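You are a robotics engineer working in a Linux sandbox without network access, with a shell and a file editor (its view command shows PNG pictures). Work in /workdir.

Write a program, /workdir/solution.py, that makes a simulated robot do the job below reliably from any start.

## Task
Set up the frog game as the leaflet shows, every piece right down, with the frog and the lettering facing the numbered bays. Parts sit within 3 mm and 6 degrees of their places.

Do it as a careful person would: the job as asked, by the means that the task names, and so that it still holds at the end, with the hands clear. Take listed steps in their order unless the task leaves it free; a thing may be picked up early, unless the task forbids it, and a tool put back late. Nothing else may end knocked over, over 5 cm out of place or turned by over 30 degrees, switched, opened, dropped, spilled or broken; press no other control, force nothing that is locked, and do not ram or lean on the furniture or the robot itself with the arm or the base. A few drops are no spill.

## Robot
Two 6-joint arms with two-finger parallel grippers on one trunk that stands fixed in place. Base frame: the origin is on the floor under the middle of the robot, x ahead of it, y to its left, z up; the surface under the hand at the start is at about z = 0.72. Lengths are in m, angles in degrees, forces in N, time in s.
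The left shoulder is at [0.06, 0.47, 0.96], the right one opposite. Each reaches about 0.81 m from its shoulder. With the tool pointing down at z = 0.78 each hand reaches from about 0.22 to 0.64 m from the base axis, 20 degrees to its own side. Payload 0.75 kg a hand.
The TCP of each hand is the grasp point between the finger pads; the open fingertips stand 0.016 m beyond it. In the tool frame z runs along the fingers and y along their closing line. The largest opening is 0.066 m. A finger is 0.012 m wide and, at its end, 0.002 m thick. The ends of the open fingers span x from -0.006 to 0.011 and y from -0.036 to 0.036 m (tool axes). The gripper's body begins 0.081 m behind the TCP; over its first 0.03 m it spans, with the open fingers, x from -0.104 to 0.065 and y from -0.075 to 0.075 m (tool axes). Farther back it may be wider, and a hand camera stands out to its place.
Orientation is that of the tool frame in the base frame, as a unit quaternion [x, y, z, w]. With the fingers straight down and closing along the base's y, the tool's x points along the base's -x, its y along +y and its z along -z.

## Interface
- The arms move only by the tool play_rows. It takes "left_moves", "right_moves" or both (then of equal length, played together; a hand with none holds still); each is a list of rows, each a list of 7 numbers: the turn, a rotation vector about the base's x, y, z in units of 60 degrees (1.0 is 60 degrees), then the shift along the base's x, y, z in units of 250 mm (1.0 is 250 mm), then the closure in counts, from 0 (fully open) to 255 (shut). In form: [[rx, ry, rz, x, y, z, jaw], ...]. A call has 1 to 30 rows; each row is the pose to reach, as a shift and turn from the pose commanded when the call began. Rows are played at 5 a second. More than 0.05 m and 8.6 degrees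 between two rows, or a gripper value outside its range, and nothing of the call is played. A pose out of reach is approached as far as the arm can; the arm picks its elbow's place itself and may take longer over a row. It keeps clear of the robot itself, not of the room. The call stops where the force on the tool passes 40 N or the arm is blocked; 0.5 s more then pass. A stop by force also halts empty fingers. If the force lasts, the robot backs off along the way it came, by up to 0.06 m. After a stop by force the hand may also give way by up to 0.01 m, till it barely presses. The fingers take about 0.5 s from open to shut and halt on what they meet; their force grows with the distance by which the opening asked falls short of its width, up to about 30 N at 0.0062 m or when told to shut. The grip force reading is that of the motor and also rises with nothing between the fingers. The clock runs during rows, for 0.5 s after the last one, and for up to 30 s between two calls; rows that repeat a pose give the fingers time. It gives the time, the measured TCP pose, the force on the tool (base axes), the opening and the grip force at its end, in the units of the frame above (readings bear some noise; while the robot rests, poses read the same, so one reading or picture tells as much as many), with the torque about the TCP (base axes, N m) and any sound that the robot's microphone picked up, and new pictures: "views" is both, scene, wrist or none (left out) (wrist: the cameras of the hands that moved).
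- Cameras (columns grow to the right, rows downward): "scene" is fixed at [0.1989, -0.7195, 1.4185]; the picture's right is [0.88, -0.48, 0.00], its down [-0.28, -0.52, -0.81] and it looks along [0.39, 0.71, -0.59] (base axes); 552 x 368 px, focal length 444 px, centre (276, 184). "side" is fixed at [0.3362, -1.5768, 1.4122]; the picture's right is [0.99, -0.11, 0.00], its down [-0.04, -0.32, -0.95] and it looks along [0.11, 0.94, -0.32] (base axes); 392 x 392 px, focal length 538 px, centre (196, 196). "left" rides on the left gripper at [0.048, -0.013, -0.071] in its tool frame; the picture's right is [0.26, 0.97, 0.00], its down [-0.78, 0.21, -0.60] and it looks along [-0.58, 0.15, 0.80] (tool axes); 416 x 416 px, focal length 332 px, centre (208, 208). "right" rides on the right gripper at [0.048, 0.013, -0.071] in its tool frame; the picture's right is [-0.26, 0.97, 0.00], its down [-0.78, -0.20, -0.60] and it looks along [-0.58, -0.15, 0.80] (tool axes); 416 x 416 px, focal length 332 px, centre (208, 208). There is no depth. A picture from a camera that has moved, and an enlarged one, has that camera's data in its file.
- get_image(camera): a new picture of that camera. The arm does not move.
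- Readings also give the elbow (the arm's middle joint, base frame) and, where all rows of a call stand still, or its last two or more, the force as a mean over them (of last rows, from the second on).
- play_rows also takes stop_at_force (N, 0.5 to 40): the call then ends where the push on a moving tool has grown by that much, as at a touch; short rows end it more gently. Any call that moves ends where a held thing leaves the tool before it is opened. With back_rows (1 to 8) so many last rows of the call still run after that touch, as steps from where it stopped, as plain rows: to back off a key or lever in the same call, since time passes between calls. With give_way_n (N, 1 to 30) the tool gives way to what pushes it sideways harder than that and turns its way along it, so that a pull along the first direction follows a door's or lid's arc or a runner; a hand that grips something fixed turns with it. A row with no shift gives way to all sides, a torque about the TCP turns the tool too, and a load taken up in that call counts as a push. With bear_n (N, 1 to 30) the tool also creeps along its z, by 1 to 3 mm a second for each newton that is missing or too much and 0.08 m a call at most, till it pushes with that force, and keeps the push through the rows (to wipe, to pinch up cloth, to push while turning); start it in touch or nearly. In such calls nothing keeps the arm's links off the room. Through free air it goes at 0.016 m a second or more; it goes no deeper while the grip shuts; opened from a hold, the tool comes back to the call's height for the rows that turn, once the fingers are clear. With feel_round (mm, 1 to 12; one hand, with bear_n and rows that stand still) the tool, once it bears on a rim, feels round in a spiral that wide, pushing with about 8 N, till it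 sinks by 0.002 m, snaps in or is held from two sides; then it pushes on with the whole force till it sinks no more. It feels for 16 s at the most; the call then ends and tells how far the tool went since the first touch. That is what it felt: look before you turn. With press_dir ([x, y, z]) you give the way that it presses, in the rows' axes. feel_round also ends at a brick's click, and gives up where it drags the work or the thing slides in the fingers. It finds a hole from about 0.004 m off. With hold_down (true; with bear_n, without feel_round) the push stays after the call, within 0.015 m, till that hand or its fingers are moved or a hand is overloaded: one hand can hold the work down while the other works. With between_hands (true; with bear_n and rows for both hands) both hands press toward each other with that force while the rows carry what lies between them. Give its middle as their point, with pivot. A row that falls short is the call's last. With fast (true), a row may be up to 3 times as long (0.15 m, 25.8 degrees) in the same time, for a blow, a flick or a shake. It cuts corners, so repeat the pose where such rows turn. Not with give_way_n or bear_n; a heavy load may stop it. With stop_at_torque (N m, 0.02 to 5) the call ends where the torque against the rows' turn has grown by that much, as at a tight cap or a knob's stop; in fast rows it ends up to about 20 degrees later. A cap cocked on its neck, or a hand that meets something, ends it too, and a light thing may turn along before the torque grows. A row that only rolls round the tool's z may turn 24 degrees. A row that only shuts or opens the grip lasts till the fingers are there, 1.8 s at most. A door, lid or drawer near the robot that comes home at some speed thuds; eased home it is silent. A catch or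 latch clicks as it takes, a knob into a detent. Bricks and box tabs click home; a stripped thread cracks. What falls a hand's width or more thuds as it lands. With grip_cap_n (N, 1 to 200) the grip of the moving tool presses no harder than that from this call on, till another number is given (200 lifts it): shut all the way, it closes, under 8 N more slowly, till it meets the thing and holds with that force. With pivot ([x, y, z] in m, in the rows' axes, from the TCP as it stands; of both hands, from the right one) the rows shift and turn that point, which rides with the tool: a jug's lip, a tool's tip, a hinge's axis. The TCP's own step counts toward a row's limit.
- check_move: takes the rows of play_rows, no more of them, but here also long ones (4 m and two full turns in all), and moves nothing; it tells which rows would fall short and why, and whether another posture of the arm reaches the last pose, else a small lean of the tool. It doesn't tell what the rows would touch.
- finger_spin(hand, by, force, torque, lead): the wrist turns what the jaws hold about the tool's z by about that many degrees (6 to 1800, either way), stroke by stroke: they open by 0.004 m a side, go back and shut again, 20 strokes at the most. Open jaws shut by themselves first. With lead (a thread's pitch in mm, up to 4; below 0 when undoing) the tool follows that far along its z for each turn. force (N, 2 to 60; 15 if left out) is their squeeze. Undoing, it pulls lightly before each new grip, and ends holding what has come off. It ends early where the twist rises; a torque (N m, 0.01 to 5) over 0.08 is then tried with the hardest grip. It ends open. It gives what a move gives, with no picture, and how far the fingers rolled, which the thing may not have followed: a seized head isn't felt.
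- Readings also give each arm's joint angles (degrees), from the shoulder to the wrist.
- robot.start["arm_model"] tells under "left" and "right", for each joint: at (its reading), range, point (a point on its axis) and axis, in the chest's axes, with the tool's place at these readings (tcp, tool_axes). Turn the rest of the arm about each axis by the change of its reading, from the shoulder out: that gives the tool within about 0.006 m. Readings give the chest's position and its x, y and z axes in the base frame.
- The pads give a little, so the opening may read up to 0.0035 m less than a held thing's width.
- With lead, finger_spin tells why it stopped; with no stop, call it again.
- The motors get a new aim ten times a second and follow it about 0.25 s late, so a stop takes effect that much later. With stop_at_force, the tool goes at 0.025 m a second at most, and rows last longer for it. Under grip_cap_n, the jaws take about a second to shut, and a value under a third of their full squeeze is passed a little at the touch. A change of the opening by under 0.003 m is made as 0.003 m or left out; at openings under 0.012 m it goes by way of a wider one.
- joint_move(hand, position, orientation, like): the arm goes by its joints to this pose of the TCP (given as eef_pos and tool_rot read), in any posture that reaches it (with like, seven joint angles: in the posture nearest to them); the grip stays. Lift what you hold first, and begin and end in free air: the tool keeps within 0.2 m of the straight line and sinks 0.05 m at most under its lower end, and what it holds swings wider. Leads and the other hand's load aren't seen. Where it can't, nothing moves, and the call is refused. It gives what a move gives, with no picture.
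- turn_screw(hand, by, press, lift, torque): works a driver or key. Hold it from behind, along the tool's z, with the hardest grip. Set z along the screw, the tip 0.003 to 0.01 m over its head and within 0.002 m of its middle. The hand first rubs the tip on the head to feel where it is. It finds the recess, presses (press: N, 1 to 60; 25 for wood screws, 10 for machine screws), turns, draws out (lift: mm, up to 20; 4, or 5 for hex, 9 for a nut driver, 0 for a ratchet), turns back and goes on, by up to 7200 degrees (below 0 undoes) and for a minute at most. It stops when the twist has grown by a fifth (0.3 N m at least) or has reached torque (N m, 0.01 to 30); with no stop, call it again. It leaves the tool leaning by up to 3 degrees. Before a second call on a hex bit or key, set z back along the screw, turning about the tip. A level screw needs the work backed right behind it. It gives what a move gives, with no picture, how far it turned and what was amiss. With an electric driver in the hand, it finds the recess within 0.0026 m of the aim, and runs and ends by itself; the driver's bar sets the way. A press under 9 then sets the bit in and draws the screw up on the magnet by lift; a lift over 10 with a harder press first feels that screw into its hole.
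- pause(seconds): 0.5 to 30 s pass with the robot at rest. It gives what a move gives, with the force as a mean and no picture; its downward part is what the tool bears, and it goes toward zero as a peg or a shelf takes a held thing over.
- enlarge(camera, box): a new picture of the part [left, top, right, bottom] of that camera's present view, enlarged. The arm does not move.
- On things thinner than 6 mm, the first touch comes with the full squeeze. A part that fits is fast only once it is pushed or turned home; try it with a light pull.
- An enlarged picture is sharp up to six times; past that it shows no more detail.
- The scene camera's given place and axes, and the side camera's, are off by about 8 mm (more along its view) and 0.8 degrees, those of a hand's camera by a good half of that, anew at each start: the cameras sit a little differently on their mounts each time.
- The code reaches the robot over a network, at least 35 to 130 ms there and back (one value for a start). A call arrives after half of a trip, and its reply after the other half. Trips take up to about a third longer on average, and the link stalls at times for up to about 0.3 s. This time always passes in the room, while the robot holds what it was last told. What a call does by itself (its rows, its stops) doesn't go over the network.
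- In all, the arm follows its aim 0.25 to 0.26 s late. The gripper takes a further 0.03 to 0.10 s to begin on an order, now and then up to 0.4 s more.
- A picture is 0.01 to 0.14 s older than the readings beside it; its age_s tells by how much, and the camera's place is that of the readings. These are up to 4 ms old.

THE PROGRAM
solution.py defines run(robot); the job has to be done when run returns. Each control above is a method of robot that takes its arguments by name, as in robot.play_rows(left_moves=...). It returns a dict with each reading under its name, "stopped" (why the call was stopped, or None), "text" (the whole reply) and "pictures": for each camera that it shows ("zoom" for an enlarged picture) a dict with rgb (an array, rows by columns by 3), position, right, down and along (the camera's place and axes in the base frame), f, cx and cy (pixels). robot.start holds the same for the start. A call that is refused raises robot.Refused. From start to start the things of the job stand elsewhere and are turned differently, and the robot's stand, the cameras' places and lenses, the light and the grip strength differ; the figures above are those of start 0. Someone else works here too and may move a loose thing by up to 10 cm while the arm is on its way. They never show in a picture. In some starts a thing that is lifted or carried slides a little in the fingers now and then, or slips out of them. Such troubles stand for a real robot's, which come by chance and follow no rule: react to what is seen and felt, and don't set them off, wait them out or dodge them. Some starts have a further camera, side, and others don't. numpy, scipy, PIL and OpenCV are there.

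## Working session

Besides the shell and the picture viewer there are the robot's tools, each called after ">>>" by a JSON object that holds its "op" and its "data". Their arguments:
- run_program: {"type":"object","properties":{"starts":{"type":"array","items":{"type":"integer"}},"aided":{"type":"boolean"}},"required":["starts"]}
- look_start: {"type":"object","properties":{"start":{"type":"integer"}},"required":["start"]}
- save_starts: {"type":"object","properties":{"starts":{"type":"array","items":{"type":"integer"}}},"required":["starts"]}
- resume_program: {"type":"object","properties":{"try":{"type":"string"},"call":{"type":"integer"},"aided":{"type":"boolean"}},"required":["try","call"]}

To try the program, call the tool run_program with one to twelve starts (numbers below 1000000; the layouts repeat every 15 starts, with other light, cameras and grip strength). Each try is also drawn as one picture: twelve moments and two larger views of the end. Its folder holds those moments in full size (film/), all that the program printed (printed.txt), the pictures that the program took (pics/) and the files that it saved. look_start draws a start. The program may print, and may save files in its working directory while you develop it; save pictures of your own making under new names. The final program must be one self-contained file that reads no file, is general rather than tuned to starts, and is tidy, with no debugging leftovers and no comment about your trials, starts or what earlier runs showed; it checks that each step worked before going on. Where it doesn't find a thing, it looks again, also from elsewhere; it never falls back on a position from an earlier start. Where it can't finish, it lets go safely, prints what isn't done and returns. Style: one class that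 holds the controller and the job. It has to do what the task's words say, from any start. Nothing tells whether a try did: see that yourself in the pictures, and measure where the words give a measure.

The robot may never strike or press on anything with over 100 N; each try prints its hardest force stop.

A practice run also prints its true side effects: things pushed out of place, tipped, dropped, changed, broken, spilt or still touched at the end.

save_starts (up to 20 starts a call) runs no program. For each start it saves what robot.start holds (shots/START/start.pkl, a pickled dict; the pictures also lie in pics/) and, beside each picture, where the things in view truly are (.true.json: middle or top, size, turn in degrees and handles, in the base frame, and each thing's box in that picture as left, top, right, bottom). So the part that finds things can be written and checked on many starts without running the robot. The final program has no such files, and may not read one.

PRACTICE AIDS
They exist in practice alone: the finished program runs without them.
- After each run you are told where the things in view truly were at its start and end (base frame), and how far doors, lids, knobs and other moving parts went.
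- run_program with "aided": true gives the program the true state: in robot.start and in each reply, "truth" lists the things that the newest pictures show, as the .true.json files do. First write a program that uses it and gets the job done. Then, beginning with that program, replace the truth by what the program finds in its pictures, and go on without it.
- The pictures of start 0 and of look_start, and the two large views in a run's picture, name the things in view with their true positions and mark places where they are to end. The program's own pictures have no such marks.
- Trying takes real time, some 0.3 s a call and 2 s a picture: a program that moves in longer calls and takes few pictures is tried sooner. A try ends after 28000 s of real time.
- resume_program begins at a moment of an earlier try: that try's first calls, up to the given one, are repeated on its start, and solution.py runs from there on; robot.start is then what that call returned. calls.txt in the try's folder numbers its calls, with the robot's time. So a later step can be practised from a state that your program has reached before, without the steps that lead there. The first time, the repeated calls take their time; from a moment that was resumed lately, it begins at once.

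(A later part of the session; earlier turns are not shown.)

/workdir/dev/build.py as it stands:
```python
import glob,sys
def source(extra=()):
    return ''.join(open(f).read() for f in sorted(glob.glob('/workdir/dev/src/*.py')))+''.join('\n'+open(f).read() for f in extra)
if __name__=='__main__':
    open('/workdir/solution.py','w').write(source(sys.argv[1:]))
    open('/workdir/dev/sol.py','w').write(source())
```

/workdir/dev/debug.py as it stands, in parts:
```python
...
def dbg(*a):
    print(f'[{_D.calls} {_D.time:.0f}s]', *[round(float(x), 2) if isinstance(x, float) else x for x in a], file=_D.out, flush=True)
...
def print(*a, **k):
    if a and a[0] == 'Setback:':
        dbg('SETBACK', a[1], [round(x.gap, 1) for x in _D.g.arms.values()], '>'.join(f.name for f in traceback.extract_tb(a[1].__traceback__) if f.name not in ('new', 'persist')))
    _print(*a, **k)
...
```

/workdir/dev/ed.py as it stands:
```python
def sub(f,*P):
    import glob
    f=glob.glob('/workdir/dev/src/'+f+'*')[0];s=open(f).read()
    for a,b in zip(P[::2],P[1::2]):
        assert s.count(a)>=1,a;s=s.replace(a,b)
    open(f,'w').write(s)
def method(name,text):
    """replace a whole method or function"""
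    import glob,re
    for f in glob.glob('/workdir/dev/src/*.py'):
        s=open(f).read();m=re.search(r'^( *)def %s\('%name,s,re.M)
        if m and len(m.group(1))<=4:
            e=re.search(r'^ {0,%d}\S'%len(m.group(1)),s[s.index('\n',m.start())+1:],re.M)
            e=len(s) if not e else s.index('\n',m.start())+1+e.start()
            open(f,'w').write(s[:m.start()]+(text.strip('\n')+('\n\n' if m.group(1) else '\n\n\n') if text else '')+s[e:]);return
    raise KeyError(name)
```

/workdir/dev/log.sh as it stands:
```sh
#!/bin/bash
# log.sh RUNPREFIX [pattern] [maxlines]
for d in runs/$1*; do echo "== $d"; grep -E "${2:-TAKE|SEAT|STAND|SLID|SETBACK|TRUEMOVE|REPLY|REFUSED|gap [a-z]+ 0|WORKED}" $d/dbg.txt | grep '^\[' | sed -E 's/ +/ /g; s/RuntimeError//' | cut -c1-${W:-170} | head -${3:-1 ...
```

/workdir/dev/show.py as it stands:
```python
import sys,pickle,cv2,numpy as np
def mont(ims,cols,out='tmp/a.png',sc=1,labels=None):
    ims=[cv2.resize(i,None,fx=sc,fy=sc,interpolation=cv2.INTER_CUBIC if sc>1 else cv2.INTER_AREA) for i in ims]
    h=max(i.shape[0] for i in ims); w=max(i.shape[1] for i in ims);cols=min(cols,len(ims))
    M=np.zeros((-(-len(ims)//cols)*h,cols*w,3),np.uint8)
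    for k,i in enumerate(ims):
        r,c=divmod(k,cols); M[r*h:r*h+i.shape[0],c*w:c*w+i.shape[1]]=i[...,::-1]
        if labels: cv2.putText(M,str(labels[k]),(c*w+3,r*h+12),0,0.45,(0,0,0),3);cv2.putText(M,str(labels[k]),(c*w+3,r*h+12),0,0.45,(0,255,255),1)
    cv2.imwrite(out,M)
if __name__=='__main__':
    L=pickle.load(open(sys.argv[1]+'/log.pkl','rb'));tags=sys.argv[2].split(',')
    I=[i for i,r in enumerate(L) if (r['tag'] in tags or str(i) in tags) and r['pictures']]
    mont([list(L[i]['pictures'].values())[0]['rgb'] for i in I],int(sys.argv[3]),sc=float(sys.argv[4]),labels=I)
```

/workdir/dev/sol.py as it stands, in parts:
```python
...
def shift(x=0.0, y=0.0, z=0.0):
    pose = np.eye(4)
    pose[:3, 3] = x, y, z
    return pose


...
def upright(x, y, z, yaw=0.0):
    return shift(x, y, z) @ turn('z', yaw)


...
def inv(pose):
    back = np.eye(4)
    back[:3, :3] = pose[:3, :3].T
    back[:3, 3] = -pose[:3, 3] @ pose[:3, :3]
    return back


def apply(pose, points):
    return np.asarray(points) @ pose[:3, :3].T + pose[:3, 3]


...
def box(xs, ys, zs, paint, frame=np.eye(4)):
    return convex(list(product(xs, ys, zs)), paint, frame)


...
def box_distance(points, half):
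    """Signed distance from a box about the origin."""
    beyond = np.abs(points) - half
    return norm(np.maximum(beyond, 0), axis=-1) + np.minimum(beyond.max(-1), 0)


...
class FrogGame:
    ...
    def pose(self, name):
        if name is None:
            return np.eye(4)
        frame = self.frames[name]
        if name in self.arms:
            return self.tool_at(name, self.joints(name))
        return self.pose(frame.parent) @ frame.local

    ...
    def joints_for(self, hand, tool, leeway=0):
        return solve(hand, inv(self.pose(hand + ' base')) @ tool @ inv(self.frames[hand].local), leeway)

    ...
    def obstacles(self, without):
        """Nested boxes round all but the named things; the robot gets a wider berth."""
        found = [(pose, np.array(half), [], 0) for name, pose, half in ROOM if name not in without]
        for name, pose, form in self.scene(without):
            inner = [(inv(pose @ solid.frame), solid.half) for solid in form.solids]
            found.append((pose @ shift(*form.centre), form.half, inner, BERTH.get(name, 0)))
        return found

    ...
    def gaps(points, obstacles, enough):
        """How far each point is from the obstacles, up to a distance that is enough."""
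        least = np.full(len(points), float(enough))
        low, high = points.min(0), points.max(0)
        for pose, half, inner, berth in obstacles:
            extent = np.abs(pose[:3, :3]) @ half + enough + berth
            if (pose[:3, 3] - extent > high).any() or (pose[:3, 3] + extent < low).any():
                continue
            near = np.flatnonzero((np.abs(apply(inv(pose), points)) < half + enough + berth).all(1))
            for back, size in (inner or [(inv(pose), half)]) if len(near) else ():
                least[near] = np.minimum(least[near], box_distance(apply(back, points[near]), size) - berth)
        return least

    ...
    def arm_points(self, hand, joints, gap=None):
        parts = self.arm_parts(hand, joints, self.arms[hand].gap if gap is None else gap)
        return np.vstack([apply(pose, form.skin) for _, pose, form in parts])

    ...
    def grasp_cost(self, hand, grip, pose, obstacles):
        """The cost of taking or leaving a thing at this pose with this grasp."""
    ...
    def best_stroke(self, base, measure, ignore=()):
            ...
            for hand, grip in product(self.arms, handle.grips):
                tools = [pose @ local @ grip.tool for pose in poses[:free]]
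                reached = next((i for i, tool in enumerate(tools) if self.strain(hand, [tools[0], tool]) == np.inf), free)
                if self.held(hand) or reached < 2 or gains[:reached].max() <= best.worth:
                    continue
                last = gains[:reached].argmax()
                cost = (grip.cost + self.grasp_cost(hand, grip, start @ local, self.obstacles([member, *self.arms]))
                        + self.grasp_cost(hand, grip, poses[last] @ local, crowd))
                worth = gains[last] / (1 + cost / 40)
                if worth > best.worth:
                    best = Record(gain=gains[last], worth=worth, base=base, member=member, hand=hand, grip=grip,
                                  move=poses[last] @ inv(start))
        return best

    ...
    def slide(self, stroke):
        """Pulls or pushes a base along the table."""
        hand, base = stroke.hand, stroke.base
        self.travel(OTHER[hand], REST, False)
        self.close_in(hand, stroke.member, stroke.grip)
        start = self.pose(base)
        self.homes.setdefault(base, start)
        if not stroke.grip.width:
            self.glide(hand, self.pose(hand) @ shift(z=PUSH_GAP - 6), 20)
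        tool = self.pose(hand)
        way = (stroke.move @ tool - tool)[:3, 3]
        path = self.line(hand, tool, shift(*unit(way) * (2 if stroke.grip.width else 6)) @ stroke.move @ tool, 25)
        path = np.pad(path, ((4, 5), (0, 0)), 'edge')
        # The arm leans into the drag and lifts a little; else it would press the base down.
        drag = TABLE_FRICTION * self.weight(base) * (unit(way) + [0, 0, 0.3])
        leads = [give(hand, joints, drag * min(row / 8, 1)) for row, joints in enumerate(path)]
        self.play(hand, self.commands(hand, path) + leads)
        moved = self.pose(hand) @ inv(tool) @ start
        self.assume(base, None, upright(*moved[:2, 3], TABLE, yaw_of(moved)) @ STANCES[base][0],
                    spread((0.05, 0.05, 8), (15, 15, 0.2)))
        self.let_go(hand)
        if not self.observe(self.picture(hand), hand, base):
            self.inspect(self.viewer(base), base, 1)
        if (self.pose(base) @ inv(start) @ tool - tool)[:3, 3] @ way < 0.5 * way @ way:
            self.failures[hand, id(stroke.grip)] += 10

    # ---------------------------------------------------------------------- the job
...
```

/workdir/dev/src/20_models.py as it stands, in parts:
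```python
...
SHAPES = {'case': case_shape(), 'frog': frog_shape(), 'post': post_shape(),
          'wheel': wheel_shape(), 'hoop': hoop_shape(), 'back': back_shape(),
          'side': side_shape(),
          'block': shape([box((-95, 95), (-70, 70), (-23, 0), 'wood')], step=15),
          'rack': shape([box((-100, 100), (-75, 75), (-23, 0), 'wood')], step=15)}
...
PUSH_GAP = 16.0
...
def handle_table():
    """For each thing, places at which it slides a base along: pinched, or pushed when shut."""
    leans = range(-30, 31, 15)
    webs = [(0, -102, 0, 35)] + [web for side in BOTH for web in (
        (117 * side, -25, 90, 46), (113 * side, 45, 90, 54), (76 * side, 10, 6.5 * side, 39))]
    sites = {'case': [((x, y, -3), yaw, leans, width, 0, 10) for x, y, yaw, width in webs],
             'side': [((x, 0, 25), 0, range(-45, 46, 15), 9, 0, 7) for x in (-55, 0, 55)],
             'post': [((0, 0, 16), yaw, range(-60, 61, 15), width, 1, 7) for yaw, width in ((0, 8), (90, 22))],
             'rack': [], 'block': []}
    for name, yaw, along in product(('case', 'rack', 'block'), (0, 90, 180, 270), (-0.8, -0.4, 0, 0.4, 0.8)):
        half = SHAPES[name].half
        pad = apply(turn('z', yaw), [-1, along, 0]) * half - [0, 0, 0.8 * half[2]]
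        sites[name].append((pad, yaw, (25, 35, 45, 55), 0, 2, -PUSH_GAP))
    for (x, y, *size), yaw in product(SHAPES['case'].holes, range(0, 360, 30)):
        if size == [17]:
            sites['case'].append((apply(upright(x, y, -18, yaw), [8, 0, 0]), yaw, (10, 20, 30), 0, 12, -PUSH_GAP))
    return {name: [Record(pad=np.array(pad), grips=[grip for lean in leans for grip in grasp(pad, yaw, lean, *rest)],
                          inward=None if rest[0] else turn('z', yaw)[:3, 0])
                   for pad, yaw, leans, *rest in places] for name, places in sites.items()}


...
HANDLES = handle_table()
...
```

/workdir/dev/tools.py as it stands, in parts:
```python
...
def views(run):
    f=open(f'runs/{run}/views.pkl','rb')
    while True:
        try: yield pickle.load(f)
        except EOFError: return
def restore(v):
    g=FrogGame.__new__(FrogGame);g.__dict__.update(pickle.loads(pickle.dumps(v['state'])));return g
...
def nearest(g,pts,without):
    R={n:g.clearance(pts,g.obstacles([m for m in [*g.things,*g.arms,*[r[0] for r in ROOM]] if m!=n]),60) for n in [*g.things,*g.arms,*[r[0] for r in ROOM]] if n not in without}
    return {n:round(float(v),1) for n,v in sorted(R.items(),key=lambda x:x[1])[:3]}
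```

```bash
cd /workdir && sed -n '/^\[444 /,/^\[455 /p' runs/031_start170/dbg.txt | sed -E 's/ +/ /g' | cut -c1-200 | grep -v obs; echo; grep -h "robot's body\|itself" runs/*/dbg.txt | sed -E 's/ +/ /g' | cut -c1-60 | wc -l; grep -l "robot's body" runs/*/dbg.txt; grep -h settle runs/03*/dbg.txt | sed -E 's/.*\[([^]]*)\]$/\1/' | awk '{if ($3>138) print}' | sort -k3 -n | tail -20; sed -n '/^\[255 /,/^\[284 /p' runs/031_start170/dbg.txt | sed -E 's/ +/ /g' | cut -c1-190
```

```text
[444 1130s] SLIDE left case case w 0 at [-56. 133.52 4.2 ] (324.9,87.1,781.9 y6.0) -> (368.3,-20.4,781.9 y12.5)
[446 1135s] gap left 0 0.0
[450 1146s] glide left [-1.53 -1.02 -1.06] [-2.8 4.2 4.5]
[452 1150s] glide left [-0.78 -1.69 -0.45] [-2.7 4.2 4.7]
[453 1152s] glide left [-0.12 -0.08 -0.34] [-0.1 -1.8 -2.3]
[453 1152s] settle left [-0.12 -0.08 -0.34] [-0.04 -0.08 0.35] [ 43. 13. 141. 69. 17. -106.]
[454 1154s] REPLY play_rows None {'left hand out of reach, approached as far as the arm can': "row 4 (row 4: the arm would meet the robot's body; short by 0.005 m and 0.0 degrees)"} [-2.9, 3.7, 3.9] [
[454 1154s] SETBACK the left arm was stopped [0.0, 66.0] tidy_up>slide>glide>follow
[456 1157s] gap left 0 0.0
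[457 1160s] glide left [ 2.82 -5.29 1.59] [ 6.1 -5.8 -7. ]
[460 1170s] gap left 66.0 66.0
[461 1170s] SLIDE left case case w 0 at [-56. 133.52 4.2 ] (324.9,87.3,781.9 y6.0) -> (368.4,-20.1,781.9 y12.5)
[463 1175s] gap left 0 0.0
[466 1183s] glide left [-0.95 0.15 0.58] [-3.1 4.3 4.4]
[468 1187s] glide left [-0.31 0.39 -0.85] [-3.7 4.3 5.4]
[468 1187s] settle left [-0.31 0.39 -0.85] [-0.22 0.09 -0.33] [ 44. 13. 141. 69. 16. -106.]
[469 1189s] REPLY play_rows None {'left hand out of reach, approached as far as the arm can': "row 3 (row 3: the arm would meet the robot's body; short by 0.004 m and 0.0 degrees)"} [-2.9, 5.2, 4.7] [
[469 1189s] SETBACK the left arm was stopped [0.0, 66.0] tidy_up>slide>glide>follow
[471 1192s] gap left 0 0.0
[472 1195s] glide left [ 2.2 -3.82 0.94] [ 4.4 -6.7 -6.7]
[475 1202s] gap left 66.0 65.8
[478 1208s] SLIDE left case case w 0 at [-56. 133.52 4.2 ] (325.0,87.3,781.9 y6.0) -> (368.4,-20.1,781.9 y12.5)
[480 1213s] gap left 0 0.0
[484 1225s] glide left [-0.25 0.68 -0.3 ] [-3.7 4.6 4.5]
[486 1229s] glide left [ 0.15 -0.7 0.42] [-2.4 3.6 5.2]
[486 1229s] settle left [ 0.15 -0.7 0.42] [0.13 0.04 0.28] [ 43. 13. 141. 69. 17. -107.]
[487 1230s] REPLY play_rows None {'left hand out of reach, approached as far as the arm can': "row 4 (row 4: the arm would meet the robot's body; short by 0.005 m and 0.0 degrees)"} [-3.5, 5.8, 4.3] [
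[487 1230s] SETBACK the left arm was stopped [0.0, 66.0] tidy_up>slide>glide>follow
[489 1234s] gap left 0 0.0
[490 1237s] glide left [ 1.65 -0.5 1.15] [ 6.7 -6.3 -6.8]
[493 1243s] gap left 66.0 66.0
[494 1243s] SLIDE left case case w 0 at [-56. 133.52 4.2 ] (324.9,87.4,781.9 y6.0) -> (368.4,-20.0,781.9 y12.5)
[496 1248s] gap left 0 0.0
[499 1254s] glide left [-1.02 0.71 0.66] [-3.9 4.7 5. ]
[501 1258s] glide left [-0.04 -0.29 -0.5 ] [-3.8 4.9 4.2]
[501 1258s] settle left [-0.04 -0.29 -0.5 ] [-0.18 -0.24 -0.12] [ 44. 13. 141. 68. 17. -105.]
[502 1260s] REPLY play_rows None {'left hand out of reach, approached as far as the arm can': "row 4 (row 4: the arm would meet the robot's body; short by 0.004 m and 0.0 degrees)"} [-4.1, 4.9, 4.3] [
[502 1260s] SETBACK the left arm was stopped [0.0, 66.0] tidy_up>slide>glide>follow
[504 1263s] gap left 0 0.0
[505 1266s] glide left [ 0.75 -1.46 0.77] [ 5. -6.8 -6.9]
[508 1275s] gap left 66.0 65.8
[509 1275s] SLIDE left case case w 0 at [-56. 133.52 4.2 ] (325.0,87.5,781.9 y6.0) -> (368.5,-20.0,781.9 y12.5)
[511 1280s] gap left 0 0.0
[514 1288s] glide left [ 0.04 0.52 -0.55] [-3.9 4.7 4. ]
[516 1292s] glide left [ 0.23 -0.4 -0.21] [-2.9 5.1 4.6]
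[516 1292s] settle left [ 0.23 -0.4 -0.21] [-0.16 0.06 -0.31] [ 44. 13. 141. 69. 16. -106.]
[517 1294s] REPLY play_rows None {'left hand out of reach, approached as far as the arm can': "row 4 (row 4: the arm would meet the robot's body; short by 0.005 m and 0.0 degrees)"} [-2.8, 4.5, 5.6] [
[517 1294s] SETBACK the left arm was stopped [0.0, 66.0] tidy_up>slide>glide>follow
[519 1297s] gap left 0 0.0
[520 1300s] glide left [ 1.45 -1.52 0.57] [ 4.4 -5.5 -6.4]
[523 1306s] gap left 66.0 66.0
[524 1306s] SLIDE left case case w 0 at [-56. 133.52 4.2 ] (325.1,87.5,781.9 y6.0) -> (368.6,-19.9,781.9 y12.5)
[526 1310s] gap left 0 0.0
[529 1316s] glide left [-0.57 0.05 1.27] [-3.5 3.5 3.8]
[531 1320s] glide left [ 0.41 0.08 -0.26] [-2.9 4.8 5.2]
[531 1320s] settle left [ 0.41 0.08 -0.26] [-0. 0.16 -0.36] [ 44. 13. 141. 70. 16. -107.]
[532 1321s] REPLY play_rows None {'left hand out of reach, approached as far as the arm can': "row 3 (row 3: the arm would meet the robot's body; short by 0.003 m and 0.0 degrees)"} [-2.7, 4.3, 4.3] [
[532 1321s] SETBACK the left arm was stopped [0.0, 66.0] tidy_up>slide>glide>follow
[536 1337s] gap left 66.0 66.0
[536 1337s] left offsets [-0.99 -0.42 0.11 5.52 -0.32 3.97] [0.47 0.08 0.05 0.02 0.03 0.35] cam sd [0.03 0.21 0.28 0.34 0.19 0.22] learnt [-0.13 -0.31 0.26 -0.58 0.22 -0.26 -0.04 0.19 0.43 0.18 0.38 0
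[536 1337s] right offsets [-0.87 -0.44 -0.05 1.32 2.79 -1.5 ] [0.47 0.09 0.07 0.03 0.04 0.33] cam sd [0.03 0.2 0.27 0.36 0.2 0.23] learnt [-0.1 -0.03 -0.16 -0.17 0.22 -0.02 0.04 0.01 -0.16 -0.02 0.25 

7
runs/021_start127/dbg.txt
runs/031_start170/dbg.txt
  43.   13.  141.   69.   17. -106.
  43.   13.  141.   69.   17. -107.
  44.   13.  141.   68.   17. -105.
  44.   13.  141.   69.   16. -106.
  44.   13.  141.   69.   16. -106.
  44.   13.  141.   70.   16. -107.
 -6.  36. 141. 157.  52.   1.
  24.   13.  142.   55.   30. -125.
  17.   29.  144. -157.   39.   -4.
  25.   11.  146.   74.   18. -116.
```

```bash
cd /workdir && cat > tmp/e.py <<'EOF'
import sys; sys.path.insert(0,'dev')
from ed import *
sub('50',"""                worth = gains[last] / (1 + cost / 40)
""","""                worth = gains[last] / (1 + cost / 40 + self.failures[hand, id(handle)])
""","""member=member, hand=hand, grip=grip,
                                  move=""","""member=member, hand=hand,
                                  handle=handle, grip=grip, move=""")
sub('70',"""        self.homes.setdefault(base, start)
""","""        self.homes.setdefault(base, start)
        self.failures[hand, id(stroke.handle)] += 0.5
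""","""way < 0.5 * way @ way:
            self.failures[hand, id(stroke.grip)] += 10
""","""way > 0.5 * way @ way:
            self.failures[hand, id(stroke.handle)] -= 0.5
""")
EOF
python3 tmp/e.py; cat > dev/part.sh <<'EOF'
#!/bin/bash
# part.sh RUN from to [grep -v pattern]
awk -v a=$2 -v b=$3 '{n=substr($1,2)+0; if (n>=a && n<=b) print}' runs/$1/dbg.txt | sed -E 's/ +/ /g' | grep -vE "${4:-XXXX}" | cut -c1-${W:-170}
EOF
chmod +x dev/part.sh; dev/part.sh 031_start170 258 283 'obs.* case'
```

```text
[258 662s] obs #85 right back board True 0.94/115.4 [ 0. -0.1 -0.1 -0.2 0.3 0.1] err [-3.4 -4.5 -0.4] yaw -0.6 tilt 0 0.0s
[259 662s] obs #86 left back board False 0.40/22.0 0.44/23.2 [ 0. -0.6 0.1 1.4 0.2 -0.3] err [-3.4 -4.5 -0.3] yaw -0.5 tilt 0 0.0s
[260 665s] glide left [-1.08 -0.44 -0.05] [-0.8 1.4 2.7]
[260 665s] settle left [-1.08 -0.44 -0.05] [-0.19 -0.29 -0.09] [ 76. 26. 94. -44. 68. -71.]
[262 677s] WORKED back board None [ 0.24 0.01 -0.15 0.3 0.96 -0.38] [-1.4 -2.9 4.8]
[263 677s] obs #87 right back board True 0.89/123.4 [ 0.1 -0.1 0.1 0.1 -0.1 -0.3] err [-3.3 -4.5 0. ] yaw -1.0 tilt 0 0.0s
[264 677s] obs #88 left back board None 0.53/25.0 0.90/12.0 [-0.5 1.3 0.1 -1. -0.7 -2.4] err [-3.3 -4.5 0.2] yaw -0.9 tilt 0 0.0s
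[266 680s] gap left 25.0 25.3
[267 684s] glide left [-1.01 -0.52 -1.25] [ 0.3 -2.4 -6.4]
[268 684s] obs #89 right back board True 0.90/142.0 [0.3 0.1 0.1 0.6 0.9 0.2] err [-2.8 -4.9 1.3] yaw -0.8 tilt 0 0.0s
[269 684s] obs #90 left back board True 0.62/61.0 0.34/61.0 [-2.9 -0.7 -0.7 -0.3 -5.7 1.8] err [-1.8 -7.9 2.8] yaw -1.5 tilt 0 0.1s
[269 684s] SETBACK the back board is not right down [25.3, 66.0] set_up>advance>seat
[273 694s] gap left 66.0 65.4
[274 694s] obs #92 left rack True 0.86/260.0 [ 0.1 -0. 0. 0.3 0. -0.3] err [-0.6 -6.9 0.5] yaw -0.9 tilt 0 0.1s
[274 694s] ADVANCE back board
[276 697s] TAKE left back board w 9 cost 0.0 z [ 0. -0.05 -1. ] (347.3,78.4,784.4 y12.5)
[277 699s] gap left 25.0 25.3
[280 709s] obs #94 left back board True 0.58/40.0 0.93/50.0 [ 1.5 -4.3 0.6 0.8 3.3 -5.5] err [-4.9 -7.5 -1.4] yaw -0.7 tilt 0 0.1s
[281 712s] glide left [-0.44 0.73 -1.12] [ 0.9 -1.2 3.4]
[282 712s] obs #95 left back board True 0.93/56.0 [ 4.2 2.4 -0.5 0.7 9.1 0.8] err [-4.1 -2.1 -1.2] yaw -1.2 tilt 0 0.0s
[282 712s] SETBACK the back board is not where it was [25.3, 66.0] set_up>advance>fetch>take>close_in>confirm
```

```bash
cd /workdir && W=210 dev/log.sh 031_start1 'SETB|REPLY|REFUS' 8 | grep -v "robot's body\|tidy_up>slide>glide" | sed -E "s/REPLY play_rows //; s/set_up>advance>//"
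```

```text
== runs/031_start166
== runs/031_start167
[319 793s] SETBACK the back board is not where it was [25.3, 65.9] fetch>take>close_in>confirm
== runs/031_start168
[87 239s] stopped in row 11 (right hand): the held thing left the tool; the commanded pose is now the measured one {'heard': 'thud', 'stopped in row 11 (right hand)': 'the held thing left the to
[87 239s] SETBACK the right arm was stopped [65.8, 0.0] seat>travel>sweep>follow
[478 1212s] stopped in row 17 (left hand): the force on the tool passed its limit at 40 N (the readings are from after the stop); the commanded pose is now the measured one {'stopped in row 17 (
[497 1251s] stopped in row 15 (left hand): the force on the tool passed its limit at 40 N (the readings are from after the stop); the commanded pose is now the measured one {'stopped in row 15 (
[564 1421s] stopped in row 16 (left hand): the force on the tool passed its limit at 40 N (the readings are from after the stop); the commanded pose is now the measured one {'stopped in row 16 (
== runs/031_start169
== runs/031_start170
[269 684s] SETBACK the back board is not right down [25.3, 66.0] seat
[282 712s] SETBACK the back board is not where it was [25.3, 66.0] fetch>take>close_in>confirm
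== runs/031_start171
[130 354s] SETBACK the post 1 did not go in [65.7, 7.3] seat
[460 1168s] stopped in row 10 (left hand): the force on the tool passed its limit at 40 N (the readings are from after the stop); the commanded pose is now the measured one {'stopped in row 10 (
== runs/031_start172
[281 684s] SETBACK the back board is not where it was [25.2, 21.4] fetch>take>close_in>confirm
== runs/031_start173
[153 378s] stopped in row 6 (right hand): the held thing left the tool; the commanded pose is now the measured one {'stopped in row 6 (right hand)': 'the held thing left the tool; the commanded 
[153 378s] SETBACK the right arm was stopped [65.9, 0.0] fetch>take>glide>follow
[233 564s] stopped in row 9 (right hand): the force on the tool passed its limit at 40 N (the readings are from after the stop); the commanded pose is now the measured one {'stopped in row 9 (ri
[249 601s] stopped in row 10 (right hand): the force on the tool passed its limit at 40 N (the readings are from after the stop); the commanded pose is now the measured one {'stopped in row 10 (
[266 643s] stopped in row 30 (right hand): the held thing left the tool; the commanded pose is now the measured one {'stopped in row 30 (right hand)': 'the held thing left the tool; the commande
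[319 781s] SETBACK the wheel did not go in [1.4, 65.5] seat
== runs/031_start174
[114 297s] SETBACK the fingers did not close on the frog as they should [66.0, 51.2] fetch>take>close_in
[137 338s] SETBACK the fingers did not close on the frog as they should [66.0, 51.2] fetch>take>close_in
[156 372s] SETBACK the frog is not where it was [66.0, 56.7] fetch>take>close_in>confirm
[206 497s] stopped in row 12 (right hand): the held thing left the tool; the commanded pose is now the measured one {'stopped in row 12 (right hand)': 'the held thing left the tool; the commande
[206 497s] SETBACK the right arm was stopped [66.0, 0.0] fetch>take>glide>follow
[207 498s] None {'heard': 'thud, thud, thud'} [-0.7, 0.3, -1.1] [2.5, 2.0, -6.3]
[262 599s] SETBACK cannot find: frog [66.0, 66.0] take_stock>seek
[312 705s] SETBACK cannot find: frog [66.0, 66.0] take_stock>seek
== runs/031_start175
[68 197s] stopped in row 21 (right hand): the held thing left the tool; the commanded pose is now the measured one {'heard': 'thud', 'stopped in row 21 (right hand)': 'the held thing left the to
[68 197s] SETBACK the right arm was stopped [61.8, 0.0] fetch>put_down>stand>travel>sweep>follow
[639 1619s] stopped in row 14 (left hand): the force on the tool passed its limit at 40 N (the readings are from after the stop); the commanded pose is now the measured one {'stopped in row 14 (
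[659 1661s] stopped in row 24 (left hand): the force on the tool passed its limit at 40 N (the readings are from after the stop); the commanded pose is now the measured one {'stopped in row 24 (
== runs/031_start176
== runs/031_start177
[157 394s] SETBACK the post 2 did not go in [66.0, 7.3] seat
```

```bash
cd /workdir && cat dev/slides.py; for r in 168 171 173 175; do echo == $r; grep -E "SLID|passed its limit" runs/031_start$r/dbg.txt | sed -E "s/ +/ /g; s/\(the readings.*\}//; s/: the force on the tool passed its limit at//" | cut -c1-170; done
```

```text
import re,glob,sys,numpy as np
for d in sorted(sum([glob.glob('runs/'+a+'*') for a in sys.argv[1:]],[])):
    out=[];cur=None
    for l in open(d+'/dbg.txt'):
        m=re.search(r'SLIDE (\w)\w+ (\w+) (.*) w (\S+) at \[(.*?)\] \((.*?),(.*?),.* y(.*?)\) -> \((.*?),(.*?),.* y(.*?)\)',l)
        if m:cur=m;stop='';tr=None
        if cur and 'passed its limit' in l:stop+='!'
        m=re.search(r'SLID \((.*?),(.*?),.* y(.*?)\)',l)
        if m and cur:
            a=np.array(cur.groups()[5:8],float);b=np.array(cur.groups()[8:11],float)-a;c=np.array(m.groups(),float)-a;b[2]=(b[2]+180)%360-180;c[2]=(c[2]+180)%360-180
            t='pinch' if float(cur[4]) else 'hole' if float(cur[5].split()[2])>10 and cur[2]=='case' else 'face'
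            out.append(f"{cur[1]} {cur[2][0]} {t} {b[0]:.0f},{b[1]:.0f},{b[2]:.0f}>{c[0]:.0f},{c[1]:.0f},{c[2]:.0f}{stop}");cur=None
    print(d[-3:],' | '.join(out[:11]))
== 168
[38 105s] SLIDE left case case w 39 at [-77.54 10.18 2.8 ] (557.3,26.2,782.0 y5.3) -> (354.3,-19.4,782.0 y11.9)
[52 146s] SLID (360.5,-14.0,782.0 y13.6)
[452 1138s] SLIDE right case case w 0 at [-112. -133.52 4.2 ] (359.4,-14.8,782.0 y13.4) -> (377.3,53.4,782.0 y5.9)
[465 1174s] SLID (326.2,46.7,782.0 y-4.6)
[467 1177s] SLIDE left case case w 0 at [ 77.45 -23.53 12.07] (325.7,46.9,782.0 y-4.3) -> (404.6,4.1,782.0 y-5.8)
[478 1212s] REPLY play_rows stopped in row 17 (left hand) 40 N  [6.0, -7.6, 5.7] [1.1, -1.3, -0.7]
[486 1224s] SLID (347.8,28.9,782.0 y-6.4)
[488 1227s] SLIDE left case case w 0 at [ 77.45 -23.53 12.07] (348.1,28.5,781.9 y-6.4) -> (383.1,9.3,781.9 y-6.9)
[497 1251s] REPLY play_rows stopped in row 15 (left hand) 40 N  [10.9, -16.7, 2.9] [0.4, -0.4, 0.0]
[503 1262s] SLID (362.4,15.1,782.0 y-8.9)
[507 1267s] SLIDE right case case w 0 at [ 82.44 -25. 13.51] (362.7,15.5,782.0 y-9.0) -> (391.2,6.6,782.0 y-8.3)
[521 1306s] SLID (386.2,13.4,782.0 y-6.0)
[523 1310s] SLIDE right case case w 0 at [-112. -133.52 4.2 ] (386.5,13.3,782.0 y-5.9) -> (417.2,64.4,782.0 y-13.2)
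[536 1348s] SLID (385.2,76.6,782.0 y-22.7)
[538 1352s] SLIDE left case case w 0 at [-112. 138.35 1.41] (384.8,77.1,782.0 y-22.6) -> (386.4,18.3,782.0 y-15.1)
[552 1390s] SLID (348.6,30.6,782.0 y-6.5)
[555 1396s] SLIDE left case case w 0 at [ 77.45 -23.53 12.07] (348.5,31.4,782.0 y-6.3) -> (401.0,2.5,782.0 y-7.1)
[564 1421s] REPLY play_rows stopped in row 16 (left hand) 40 N  [13.4, -18.9, 0.1] [-0.8, -1.2, -0.3]
[570 1432s] SLID (365.1,13.0,782.0 y-7.0)
[574 1438s] SLIDE right case case w 0 at [ -56. -133.52 4.2 ] (364.7,13.2,781.9 y-6.9) -> (386.3,67.2,781.9 y-10.0)
[588 1479s] SLID (391.4,74.9,782.0 y-13.8)
[590 1483s] SLIDE left case case w 0 at [ 82.44 -25. 13.51] (373.0,80.4,782.0 y-13.5) -> (420.5,75.6,782.0 y-10.1)
[608 1530s] SLID (426.7,63.1,782.0 y-7.7)
[610 1534s] SLIDE left case case w 0 at [-153.52 48. 4.2 ] (426.4,62.9,782.0 y-7.7) -> (536.2,20.8,782.0 y-12.6)
[625 1571s] SLID (533.2,8.8,782.0 y-11.3)
== 171
[35 104s] SLIDE left case case w 39 at [76. 10. 3.] (470.8,82.8,782.0 y-169.0) -> (374.4,31.1,782.0 y-166.4)
[49 141s] SLID (379.3,34.1,782.0 y-165.4)
[86 228s] SLIDE right case case w 54 at [113. 45. 3.] (379.3,34.5,782.0 y-165.3) -> (352.5,23.7,782.0 y-167.0)
[98 261s] SLID (354.9,17.7,782.0 y-166.5)
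[301 781s] SLIDE left rack side board 1 w 9 at [-0. 0. 34.] (666.7,362.2,743.0 y-97.7) -> (552.5,419.5,743.0 y-105.9)
[318 828s] SLID (553.0,415.9,743.1 y-106.8)
[321 834s] SLIDE left case case w 39 at [76. 10. 3.] (355.3,17.3,781.9 y-166.4) -> (333.9,97.0,781.9 y-179.5)
[335 867s] SLID (325.3,98.3,782.0 y176.2)
[449 1140s] SLIDE left rack rack w 0 at [ -0. -101.21 9.15] (553.0,415.5,743.2 y-106.9) -> (668.5,383.0,743.2 y-108.1)
[460 1168s] REPLY play_rows stopped in row 10 (left hand) 40 N  [4.2, 1.1, 2.9] [1.9, -0.9, 1.3]
[464 1174s] SLID (554.4,415.0,743.0 y-106.9)
[468 1183s] SLIDE left rack rack w 0 at [-40. -97.63 13.43] (553.8,414.6,743.0 y-106.9) -> (647.0,345.4,743.0 y-116.5)
[482 1215s] SLID (621.0,333.0,743.0 y-139.7)
[485 1221s] SLIDE left rack rack w 0 at [113.52 60. 19.8 ] (615.9,333.0,742.9 y-142.9) -> (652.8,374.7,742.9 y-130.8)
[499 1256s] SLID (648.4,369.5,743.0 y-128.9)
[502 1261s] SLIDE left rack rack w 0 at [ 80. -88.52 19.8 ] (648.2,369.3,743.0 y-128.8) -> (684.4,350.8,743.0 y-115.9)
[515 1293s] SLID (685.0,350.7,743.0 y-112.3)
[518 1299s] SLIDE left case case w 0 at [-82.44 -25. 13.51] (325.9,96.6,782.0 y176.2) -> (444.9,101.6,782.0 y173.0)
[535 1341s] SLID (425.9,101.4,782.0 y160.0)
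[537 1344s] SLIDE left case case w 0 at [153.52 -0. 4.2 ] (425.9,102.0,782.0 y160.0) -> (470.4,80.6,782.0 y161.6)
[551 1380s] SLID (462.4,48.7,782.0 y161.9)
== 173
[39 104s] SLIDE right case case w 54 at [113. 45. 3.] (338.1,101.1,782.0 y-106.9) -> (362.9,-15.5,782.0 y-103.9)
[52 137s] SLID (351.9,-7.2,782.0 y-106.6)
[87 216s] SLIDE right block post 2 w 8 at [-4.5 0. 23.79] (584.6,-153.6,743.0 y-88.2) -> (515.8,-257.9,743.0 y-101.3)
[103 258s] SLID (513.5,-250.4,743.0 y-108.3)
[206 492s] SLIDE left case case w 39 at [-76. 10. 3.] (350.9,-7.3,782.0 y-106.6) -> (318.8,170.9,782.0 y-93.2)
[221 532s] SLID (306.6,169.1,782.0 y-94.7)
[224 540s] SLIDE right case case w 54 at [113. 43.45 2.8 ] (306.6,169.1,782.0 y-94.7) -> (324.7,-76.8,782.0 y-103.5)
[233 564s] REPLY play_rows stopped in row 9 (right hand) 40 N  [2.0, -0.3, 2.1] [-8.6, -20.7, 1.6]
[237 571s] SLID (309.6,155.0,782.0 y-96.0)
[239 576s] SLIDE right case case w 54 at [113. 43.45 2.8 ] (309.6,155.0,782.0 y-96.0) -> (326.4,-91.5,782.0 y-104.1)
[249 601s] REPLY play_rows stopped in row 10 (right hand) 40 N  [2.4, -1.0, 1.3] [-4.1, -9.8, 2.6]
[253 608s] SLID (311.6,140.5,782.0 y-97.2)
[255 612s] SLIDE right case case w 39 at [77.54 10.18 2.8 ] (311.6,140.5,782.0 y-97.2) -> (311.8,-109.5,782.0 y-97.3)
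[270 650s] SLID (311.1,43.0,782.0 y-97.2)
[272 654s] SLIDE right case case w 54 at [113. 45. 3.] (311.1,43.0,782.0 y-97.2) -> (323.4,-134.5,782.0 y-103.1)
[287 692s] SLID (333.7,-128.1,782.0 y-110.1)
[418 1027s] SLIDE right case case w 54 at [113. 45. 3.] (333.8,-128.0,782.0 y-110.0) -> (330.3,111.8,782.0 y-108.4)
[433 1070s] SLID (336.1,118.6,782.0 y-108.4)
[558 1375s] SLIDE right block block w 0 at [108.52 -0. 19.8 ] (510.8,-251.5,742.7 y-108.1) -> (557.1,-144.2,742.7 y-99.5)
[572 1410s] SLID (535.8,-141.6,743.0 y-97.1)
[575 1415s] SLIDE right block block w 0 at [ 38. -83.52 19.8 ] (536.0,-141.7,743.0 y-97.1) -> (587.8,-144.7,743.0 y-87.1)
[589 1447s] SLID (591.8,-142.6,743.0 y-85.6)
== 175
[40 113s] SLIDE left case case w 46 at [-117. -28. 2.2] (471.8,122.2,782.0 y-172.0) -> (352.3,36.1,782.0 y174.6)
[54 151s] SLID (346.0,32.4,782.0 y173.1)
[278 729s] SLIDE right block block w 0 at [-38. -83.52 19.8 ] (425.6,-211.2,742.9 y-99.7) -> (526.2,-257.1,742.9 y-115.1)
[295 778s] SLID (482.2,-251.5,743.0 y-127.2)
[298 782s] SLIDE left case case w 39 at [76. 10. 3.] (344.0,31.1,782.1 y172.5) -> (333.3,-0.9,782.1 y177.5)
[313 821s] SLID (334.0,-6.1,782.0 y179.6)
[388 1011s] SLIDE left case case w 39 at [76. 10. 3.] (334.2,-6.2,781.9 y179.5) -> (392.2,193.3,781.9 y147.3)
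[405 1060s] SLID (382.2,185.1,782.0 y143.6)
[408 1066s] SLIDE left rack side board 1 w 9 at [-0. 0. 34.] (595.1,419.8,743.0 y-100.9) -> (546.7,432.1,743.0 y-101.6)
[423 1103s] SLID (544.4,434.1,743.0 y-101.8)
[542 1390s] SLIDE left rack rack w 0 at [-40. -97.63 13.43] (544.6,432.2,743.1 y-102.1) -> (587.2,413.1,743.1 y-107.7)
[558 1428s] SLID (580.3,421.9,743.0 y-104.1)
[560 1432s] SLIDE right block block w 0 at [38. 83.52 19.8 ] (482.0,-251.2,742.9 y-126.4) -> (452.8,-213.3,742.9 y-131.2)
[575 1471s] SLID (443.0,-215.1,743.0 y-135.0)
[578 1476s] SLIDE right block block w 0 at [-38. 83.52 19.8 ] (444.6,-216.2,743.0 y-134.9) -> (427.8,-197.7,743.0 y-129.4)
[591 1505s] SLID (445.6,-215.3,743.0 y-134.4)
[594 1510s] SLIDE right block block w 0 at [-38. 83.52 19.8 ] (445.8,-215.6,743.0 y-134.4) -> (429.1,-197.2,743.0 y-128.8)
[607 1540s] SLID (430.1,-198.9,743.0 y-128.8)
[610 1545s] SLIDE right block block w 0 at [ 76. -83.52 19.8 ] (431.0,-200.0,743.0 y-128.8) -> (455.6,-212.5,743.0 y-119.8)
[624 1578s] SLID (460.2,-218.1,743.0 y-116.9)
[629 1587s] SLIDE left case case w 0 at [-77.45 -23.53 12.07] (382.9,185.9,782.0 y143.5) -> (479.2,158.9,782.0 y144.2)
[639 1619s] REPLY play_rows stopped in row 14 (left hand) 40 N  [9.8, -6.9, -1.7] [0.3, 0.8, 0.7]
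[647 1633s] SLID (405.8,174.8,781.9 y141.5)
[649 1636s] SLIDE left case case w 0 at [-82.12 -26.22 13.51] (405.9,175.0,781.9 y141.6) -> (482.7,152.9,781.9 y142.5)
[659 1661s] REPLY play_rows stopped in row 24 (left hand) 40 N  [13.0, -9.8, 1.2] [-0.8, -1.4, -1.1]
[667 1674s] SLID (476.8,159.7,782.0 y130.6)
[669 1676s] SLIDE left case case w 0 at [ 112. -133.52 4.2 ] (476.7,159.8,782.0 y130.6) -> (445.3,124.2,782.0 y140.9)
[682 1707s] SLID (422.4,148.7,782.0 y147.7)
[685 1713s] SLIDE left case case w 0 at [-82.12 -26.22 13.51] (422.0,149.0,782.0 y147.8) -> (471.4,146.4,782.0 y149.4)
[701 1750s] SLID (476.2,139.8,781.9 y148.3)
[703 1753s] SLIDE left case case w 0 at [ 112. -133.52 4.2 ] (476.5,140.1,781.9 y148.3) -> (461.6,110.3,781.9 y155.8)
[716 1781s] SLID (451.3,112.5,782.0 y158.9)
[719 1786s] SLIDE left case case w 0 at [153.52 96. 4.2 ] (451.2,112.8,782.0 y158.9) -> (481.9,106.7,782.0 y163.8)
[733 1820s] SLID (471.2,83.4,782.0 y169.3)
[738 1831s] SLIDE right case case w 0 at [-56. 138.35 1.41] (471.1,83.7,782.0 y169.4) -> (474.4,129.2,782.0 y173.7)
[751 1864s] SLID (502.4,129.2,782.0 y-174.3)
[753 1868s] SLIDE left case case w 0 at [ 82.44 -25. 13.51] (502.7,129.6,781.9 y-174.3) -> (474.2,124.7,781.9 y-172.5)
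[767 1901s] SLID (468.6,127.7,782.0 y-170.5)
```

```bash
cd /workdir && cat dev/ksim.py; cat dev/tools.py
```

```text
from tools import *
import traceback
class K(FrogGame):
    def inspect(s,*a):pass
    def seek(s,*a):pass
    def review(s):pass
    def travel(s,*a,**k):pass
    def withdraw(s):pass
    def take(s,h,n,grip):
        s.log.append(f"{h[0]}:{n.replace(' board','')}({grip.cost:.0f}{'r' if grip.rough else ''})");s.assume(n,h,inv(grip.tool),spread(0,0));s.arms[h].grip=grip
    def seat(s,h,n,b,seat): s.assume(n,b,seat,spread(0,0));s.log+=['via '+b]*int(b!='case' or norm((seat-SEATS[n])[:3,3])>1)
    def stand(s,h,n,p): s.assume(n,None,p,spread(0,0));s.log.append('stand%d,%d'%tuple(p[:2,3]))
    def slide(s,k):
        s.homes.setdefault(k.base,s.pose(k.base));P=k.move@s.pose(k.base);s.frames[k.base].local=P
        s.log.append(f"[{k.hand[0]} {'pull' if k.grip.width else 'push'} {k.base} {P[0,3]:.0f},{P[1,3]:.0f},{yaw_of(P):.0f}]")
for k in map(int,sys.argv[1:]):
    g=game();g.__class__=K;g.log=[];layout(g,k%15);t=time.time()
    try:g.run()
    except Setback as e:g.log.append('FAIL '+str(e))
    except Exception:traceback.print_exc()
    print(k,' '.join(g.log[:40]),{b:int(norm((g.pose(b)-h)[:2,3])) for b,h in g.homes.items()},round(time.time()-t),flush=True)
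import sys;sys.path.insert(0,'dev')
import build;open('dev/sol.py','w').write(build.source())
from sol import *
import sol,pickle,time
from show import mont
np.set_printoptions(suppress=True,linewidth=170,precision=2)
U=np.r_[[57.3]*3,1,1,1]
def game(s=0):
    return FrogGame(Record(Refused=OSError,start=pickle.load(open(f'shots/{s}/start.pkl','rb'))))
def draw(g,view,cam,pose,members,sc=2,im=None,scene=None):
    if im is None: im=cv2.resize(view.rgb.clip(0,255).astype('u1'),None,fx=sc,fy=sc,interpolation=cv2.INTER_CUBIC)
    o=g.outline(view,cam,pose,members,g.scene([n for n,_ in members]) if scene is None else scene)
    if len(o.points):
        px,n,_=g.edge_rows(view,o,inv(cam)@pose);d=find_edges(view,px,n,o.paints,3)
        for p,e in zip(px,d): cv2.circle(im,tuple((((p+.5)*sc-.5)*8).astype(int)),9,(0,255,255) if abs(e)<1.5 else (255,0,255),-1,cv2.LINE_AA,3)
    return im
LAY=pickle.load(open('tmp/layouts.pkl','rb'))
def layout(g,k):
    L=LAY[k];get=lambda n:[t for t in L if n in t['name']]
    P=lambda t,z:upright(t['centre'][0]*1000,t['centre'][1]*1000,720+z,t['yaw'])
    Z=spread(.01,.01)
    g.assume('case',None,P(get('case')[0],62),Z);g.assume('frog',None,P(get('iron')[0],15+8*(k==13))@shift(y=6),Z);g.assume('wheel',None,P(get('wheel')[0],15),Z)
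    g.assume('rack',None,P(get('back')[0],23)@shift(y=-55),Z)
    if get('block'):B=P(get('block')[0],23)
    else:
        H=[P(t,23) for t in get('hoop')];B=min(H,key=lambda h:(inv(H[0])@h)[0,3])@shift(45,45)
    g.assume('block',None,B,Z)
    for n,(p,l) in PACKED.items():g.assume(n,p,l,Z)
def views(run):
    f=open(f'runs/{run}/views.pkl','rb')
    while True:
        try: yield pickle.load(f)
        except EOFError: return
def restore(v):
    g=FrogGame.__new__(FrogGame);g.__dict__.update(pickle.loads(pickle.dumps(v['state'])));return g
def state(run,call):
    f=open(f'runs/{run}/states.pkl','rb')
    while True:
        v=pickle.load(f)
        if v['call']==call:return restore(v)
def nearest(g,pts,without):
    R={n:g.clearance(pts,g.obstacles([m for m in [*g.things,*g.arms,*[r[0] for r in ROOM]] if m!=n]),60) for n in [*g.things,*g.arms,*[r[0] for r in ROOM]] if n not in without}
    return {n:round(float(v),1) for n,v in sorted(R.items(),key=lambda x:x[1])[:3]}
```

```bash
cd /workdir && cat > tmp/t.py <<'EOF'
import sys;sys.path.insert(0,'dev')
from tools import *
for v in views('031_start168'):
    if v['call']>=451:break
g=restore(v);P=g.pose('case');ob=g.obstacles(['case',*g.arms])
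for h in HANDLES['case'][:7]:
    for hand in g.arms:
        out=[]
        for gr in h.grips:
            q=g.joints_for(hand,P@gr.tool)
            if q is None:continue
            out.append((round(g.grasp_cost(hand,gr,P,ob),1),list(nearest(g,g.arm_points(hand,q,gr.opening),['case',*g.arms]).items())[0]))
        print(h.pad,hand,sorted(out,key=lambda o:-o[1][1])[:3])
EOF
OMP_NUM_THREADS=1 python3 tmp/t.py | sed 's/np.float64//g'; sed -n '/^def plate/,/^def /p;/^def convex/,/^def /p;/^def shape/,/^def /p' dev/src/10_geom.py
```

```text
[   0 -102   -3] left []
[   0 -102   -3] right [(inf, ('wheel', -4.0)), (inf, ('wheel', -4.0)), (inf, ('wheel', -4.0))]
[-117  -25   -3] left [(inf, ('side board 1', -1.7)), (inf, ('side board 1', -2.9)), (inf, ('block', -8.7))]
[-117  -25   -3] right [(inf, ('hoop 1', 0.1)), (inf, ('side board 1', -1.1)), (inf, ('hoop 1', -1.2))]
[-113   45   -3] left [(inf, ('back board', -3.4)), (inf, ('side board 1', -4.3)), (inf, ('side board 1', -4.5))]
[-113   45   -3] right [(inf, ('side board 1', -1.5)), (inf, ('block', -1.6)), (inf, ('back board', -2.1))]
[-76  10  -3] left [(inf, ('side board 1', 0.8)), (inf, ('side board 1', 0.4)), (inf, ('frog', -4.5))]
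[-76  10  -3] right [(inf, ('side board 1', 0.8)), (inf, ('side board 1', 0.3)), (inf, ('side board 1', -4.4))]
[117 -25  -3] left [(inf, ('side board 2', -3.2)), (inf, ('side board 2', -4.4))]
[117 -25  -3] right [(inf, ('side board 2', 0.0)), (inf, ('side board 2', -1.6))]
[113  45  -3] left [(inf, ('back board', -2.4)), (inf, ('back board', -3.0)), (inf, ('back board', -3.9))]
[113  45  -3] right []
[76 10 -3] left [(inf, ('side board 2', 1.5)), (inf, ('side board 2', -2.1)), (inf, ('frog', -4.6))]
[76 10 -3] right [(inf, ('side board 2', 1.5)), (inf, ('frog', -6.4)), (inf, ('frog', -9.3))]
def convex(points, paint, frame=np.eye(4)):
    """The convex hull of points given in a frame, whose axes also align its bounding box."""
    points = np.asarray(points, float)
    low, high = points.min(0), points.max(0)
    hull = ConvexHull(apply(frame, points))
    normals = hull.equations[:, :3]
    edges = [(*np.delete(hull.simplices[a], k), a, b)
             for a, others in enumerate(hull.neighbors) for k, b in enumerate(others)
             if a < b and normals[a] @ normals[b] < 0.99999]
    return Record(paint=paint, frame=frame @ shift(*(low + high) / 2), half=(high - low) / 2,
                  hull=hull, edges=np.array(edges), round=False,
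                  planes=np.unique(hull.equations.round(6), axis=0))


def box(xs, ys, zs, paint, frame=np.eye(4)):
def plate(corners, thickness, paint):
    return convex([(x, y * thickness, z) for x, z in corners for y in (-0.5, 0.5)], paint)


def rod(rings, paint, frame):
def shape(solids, holes=(), step=8.0):
    """A rigid thing: solids, holes in its plane z = 0, and points all over its skin."""
    points = []
    for solid in solids:
        for a, b, c in solid.hull.points[solid.hull.simplices]:
            n = int(max(norm(a - b), norm(b - c), norm(c - a)) / step) + 1
            i, j = np.triu_indices(n + 1)
            points.append(a + np.outer(i / n, b - a) + np.outer(1 - j / n, c - a))
    points = np.vstack([solid.hull.points for solid in solids] + points)
    low, high = points.min(0), points.max(0)
    keep = np.unique(np.floor(points / step), axis=0, return_index=True)[1]
    return Record(solids=solids, holes=holes, skin=points[keep], paint=solids[0].paint,
                  centre=(low + high) / 2, half=(high - low) / 2)


def box_distance(points, half):
```

```bash
cd /workdir && cat > tmp/e.py <<'EOF'
import sys; sys.path.insert(0,'dev')
from ed import *
sub('50',"""            inner = [(inv(pose @ solid.frame), solid.half) for solid in form.solids]
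""","""            inner = [(inv(pose @ solid.frame), solid.half, solid.bevels) for solid in form.solids]
""","""            for back, size in (inner or [(inv(pose), half)]) if len(near) else ():
                least[near] = np.minimum(least[near], box_distance(apply(back, points[near]), size) - berth)
""","""            for back, size, bevels in (inner or [(inv(pose), half, ())]) if len(near) else ():
                local = apply(back, points[near])
                beyond = [box_distance(local, size), *(local @ plane[:3] + plane[3] for plane in bevels)]
                least[near] = np.minimum(least[near], np.max(beyond, axis=0) - berth)
""")
sub('10','''    """The convex hull of points given in a frame, whose axes also align its bounding box."""
''','''    """The convex hull of points given in a frame, whose axes also align its bounding box.

    Its bevels are the large faces that cut across that box."""
''',"""    return Record(paint=paint, frame=frame @ shift(*(low + high) / 2), half=(high - low) / 2,
                  hull=hull, edges=np.array(edges), round=False,
                  planes=np.unique(hull.equations.round(6), axis=0))
""","""    frame = frame @ shift(*(low + high) / 2)
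    areas = norm(np.cross(*np.diff(hull.points[hull.simplices.T], axis=0)), axis=1) / 2
    large = np.unique((hull.equations[areas > 500] @ frame).round(4), axis=0)
    return Record(paint=paint, frame=frame, half=(high - low) / 2, hull=hull, edges=np.array(edges),
                  round=False, planes=np.unique(hull.equations.round(6), axis=0),
                  bevels=[plane for plane in large if np.abs(plane[:3]).max() < 0.99])
""")
sub('20',"""    for (x, y, *size), yaw in product(SHAPES['case'].holes, range(0, 360, 30)):
        if size == [17]:
            sites['case'].append((apply(upright(x, y, -18, yaw), [8, 0, 0]), yaw, (10, 20, 30), 0, 12, -PUSH_GAP))
""","")
EOF
python3 tmp/e.py; export OMP_NUM_THREADS=1; python3 tmp/t.py | sed 's/np.float64//g' | grep -v "\[(inf"; (timeout 560 python3 dev/ksim.py 0 1 2 3 4 5 6 7 > tmp/k1.txt) & (timeout 560 python3 dev/ksim.py 8 9 10 11 12 13 14 > tmp/k2.txt); wait; cat tmp/k1.txt tmp/k2.txt | grep -v "^The game" | sed -E 's/^([0-9]+) .*:side [12]\([0-9]*\)/\1/'
```

```text
[   0 -102   -3] left []
[-117  -25   -3] right [((2.0), ('hoop 1', 6.2)), (inf, ('hoop 1', 0.1)), (inf, ('hoop 1', 0.1))]
[-76  10  -3] left [((3.1), ('side board 1', 4.8)), (inf, ('side board 1', 2.6)), (inf, ('side board 1', -3.5))]
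[-76  10  -3] right [((2.8), ('side board 1', 4.8)), (inf, ('side board 1', 2.6)), (inf, ('side board 1', -3.5))]
[113  45  -3] right []
[76 10 -3] left [((3.2), ('side board 2', 5.6)), (inf, ('side board 2', 1.7)), (inf, ('frog', -4.6))]
[76 10 -3] right [((2.6), ('side board 2', 5.6)), (inf, ('frog', -6.4)), (inf, ('frog', -9.3))]
0 [l pull case 503,90,3] {'case': 0} 4
1 [l push rack 642,427,-82] [l pull case 444,-8,79] [r pull case 467,-44,84] {'case': 3, 'rack': 133} 5
2 [r pull case 428,-10,-75] [l push case 538,-1,-85] {'case': 21} 6
3 [r pull case 491,60,9] [l push case 553,45,4] {'case': 13} 6
4 [l pull case 387,69,-176] {'case': 7} 5
5 [l pull case 373,-11,14] {'case': 0} 2
6 [l push rack 620,475,-71] [l push rack 655,466,-76] [l push rack 704,453,-85] [l pull case 480,89,-172] {'case': 8, 'rack': 97} 9
7 [r pull case 482,22,-77] [l pull case 546,38,-93] {'case': 1} 5Traceback (most recent call last):
  File "/workdir/dev/ksim.py", line 1, in <module>
    from tools import *
  File "/workdir/dev/tools.py", line 6, in <module>
    np.set_printoptions(suppress=True,linewidth=170,precision=2)
    ^^
NameError: name 'np' is not defined
```

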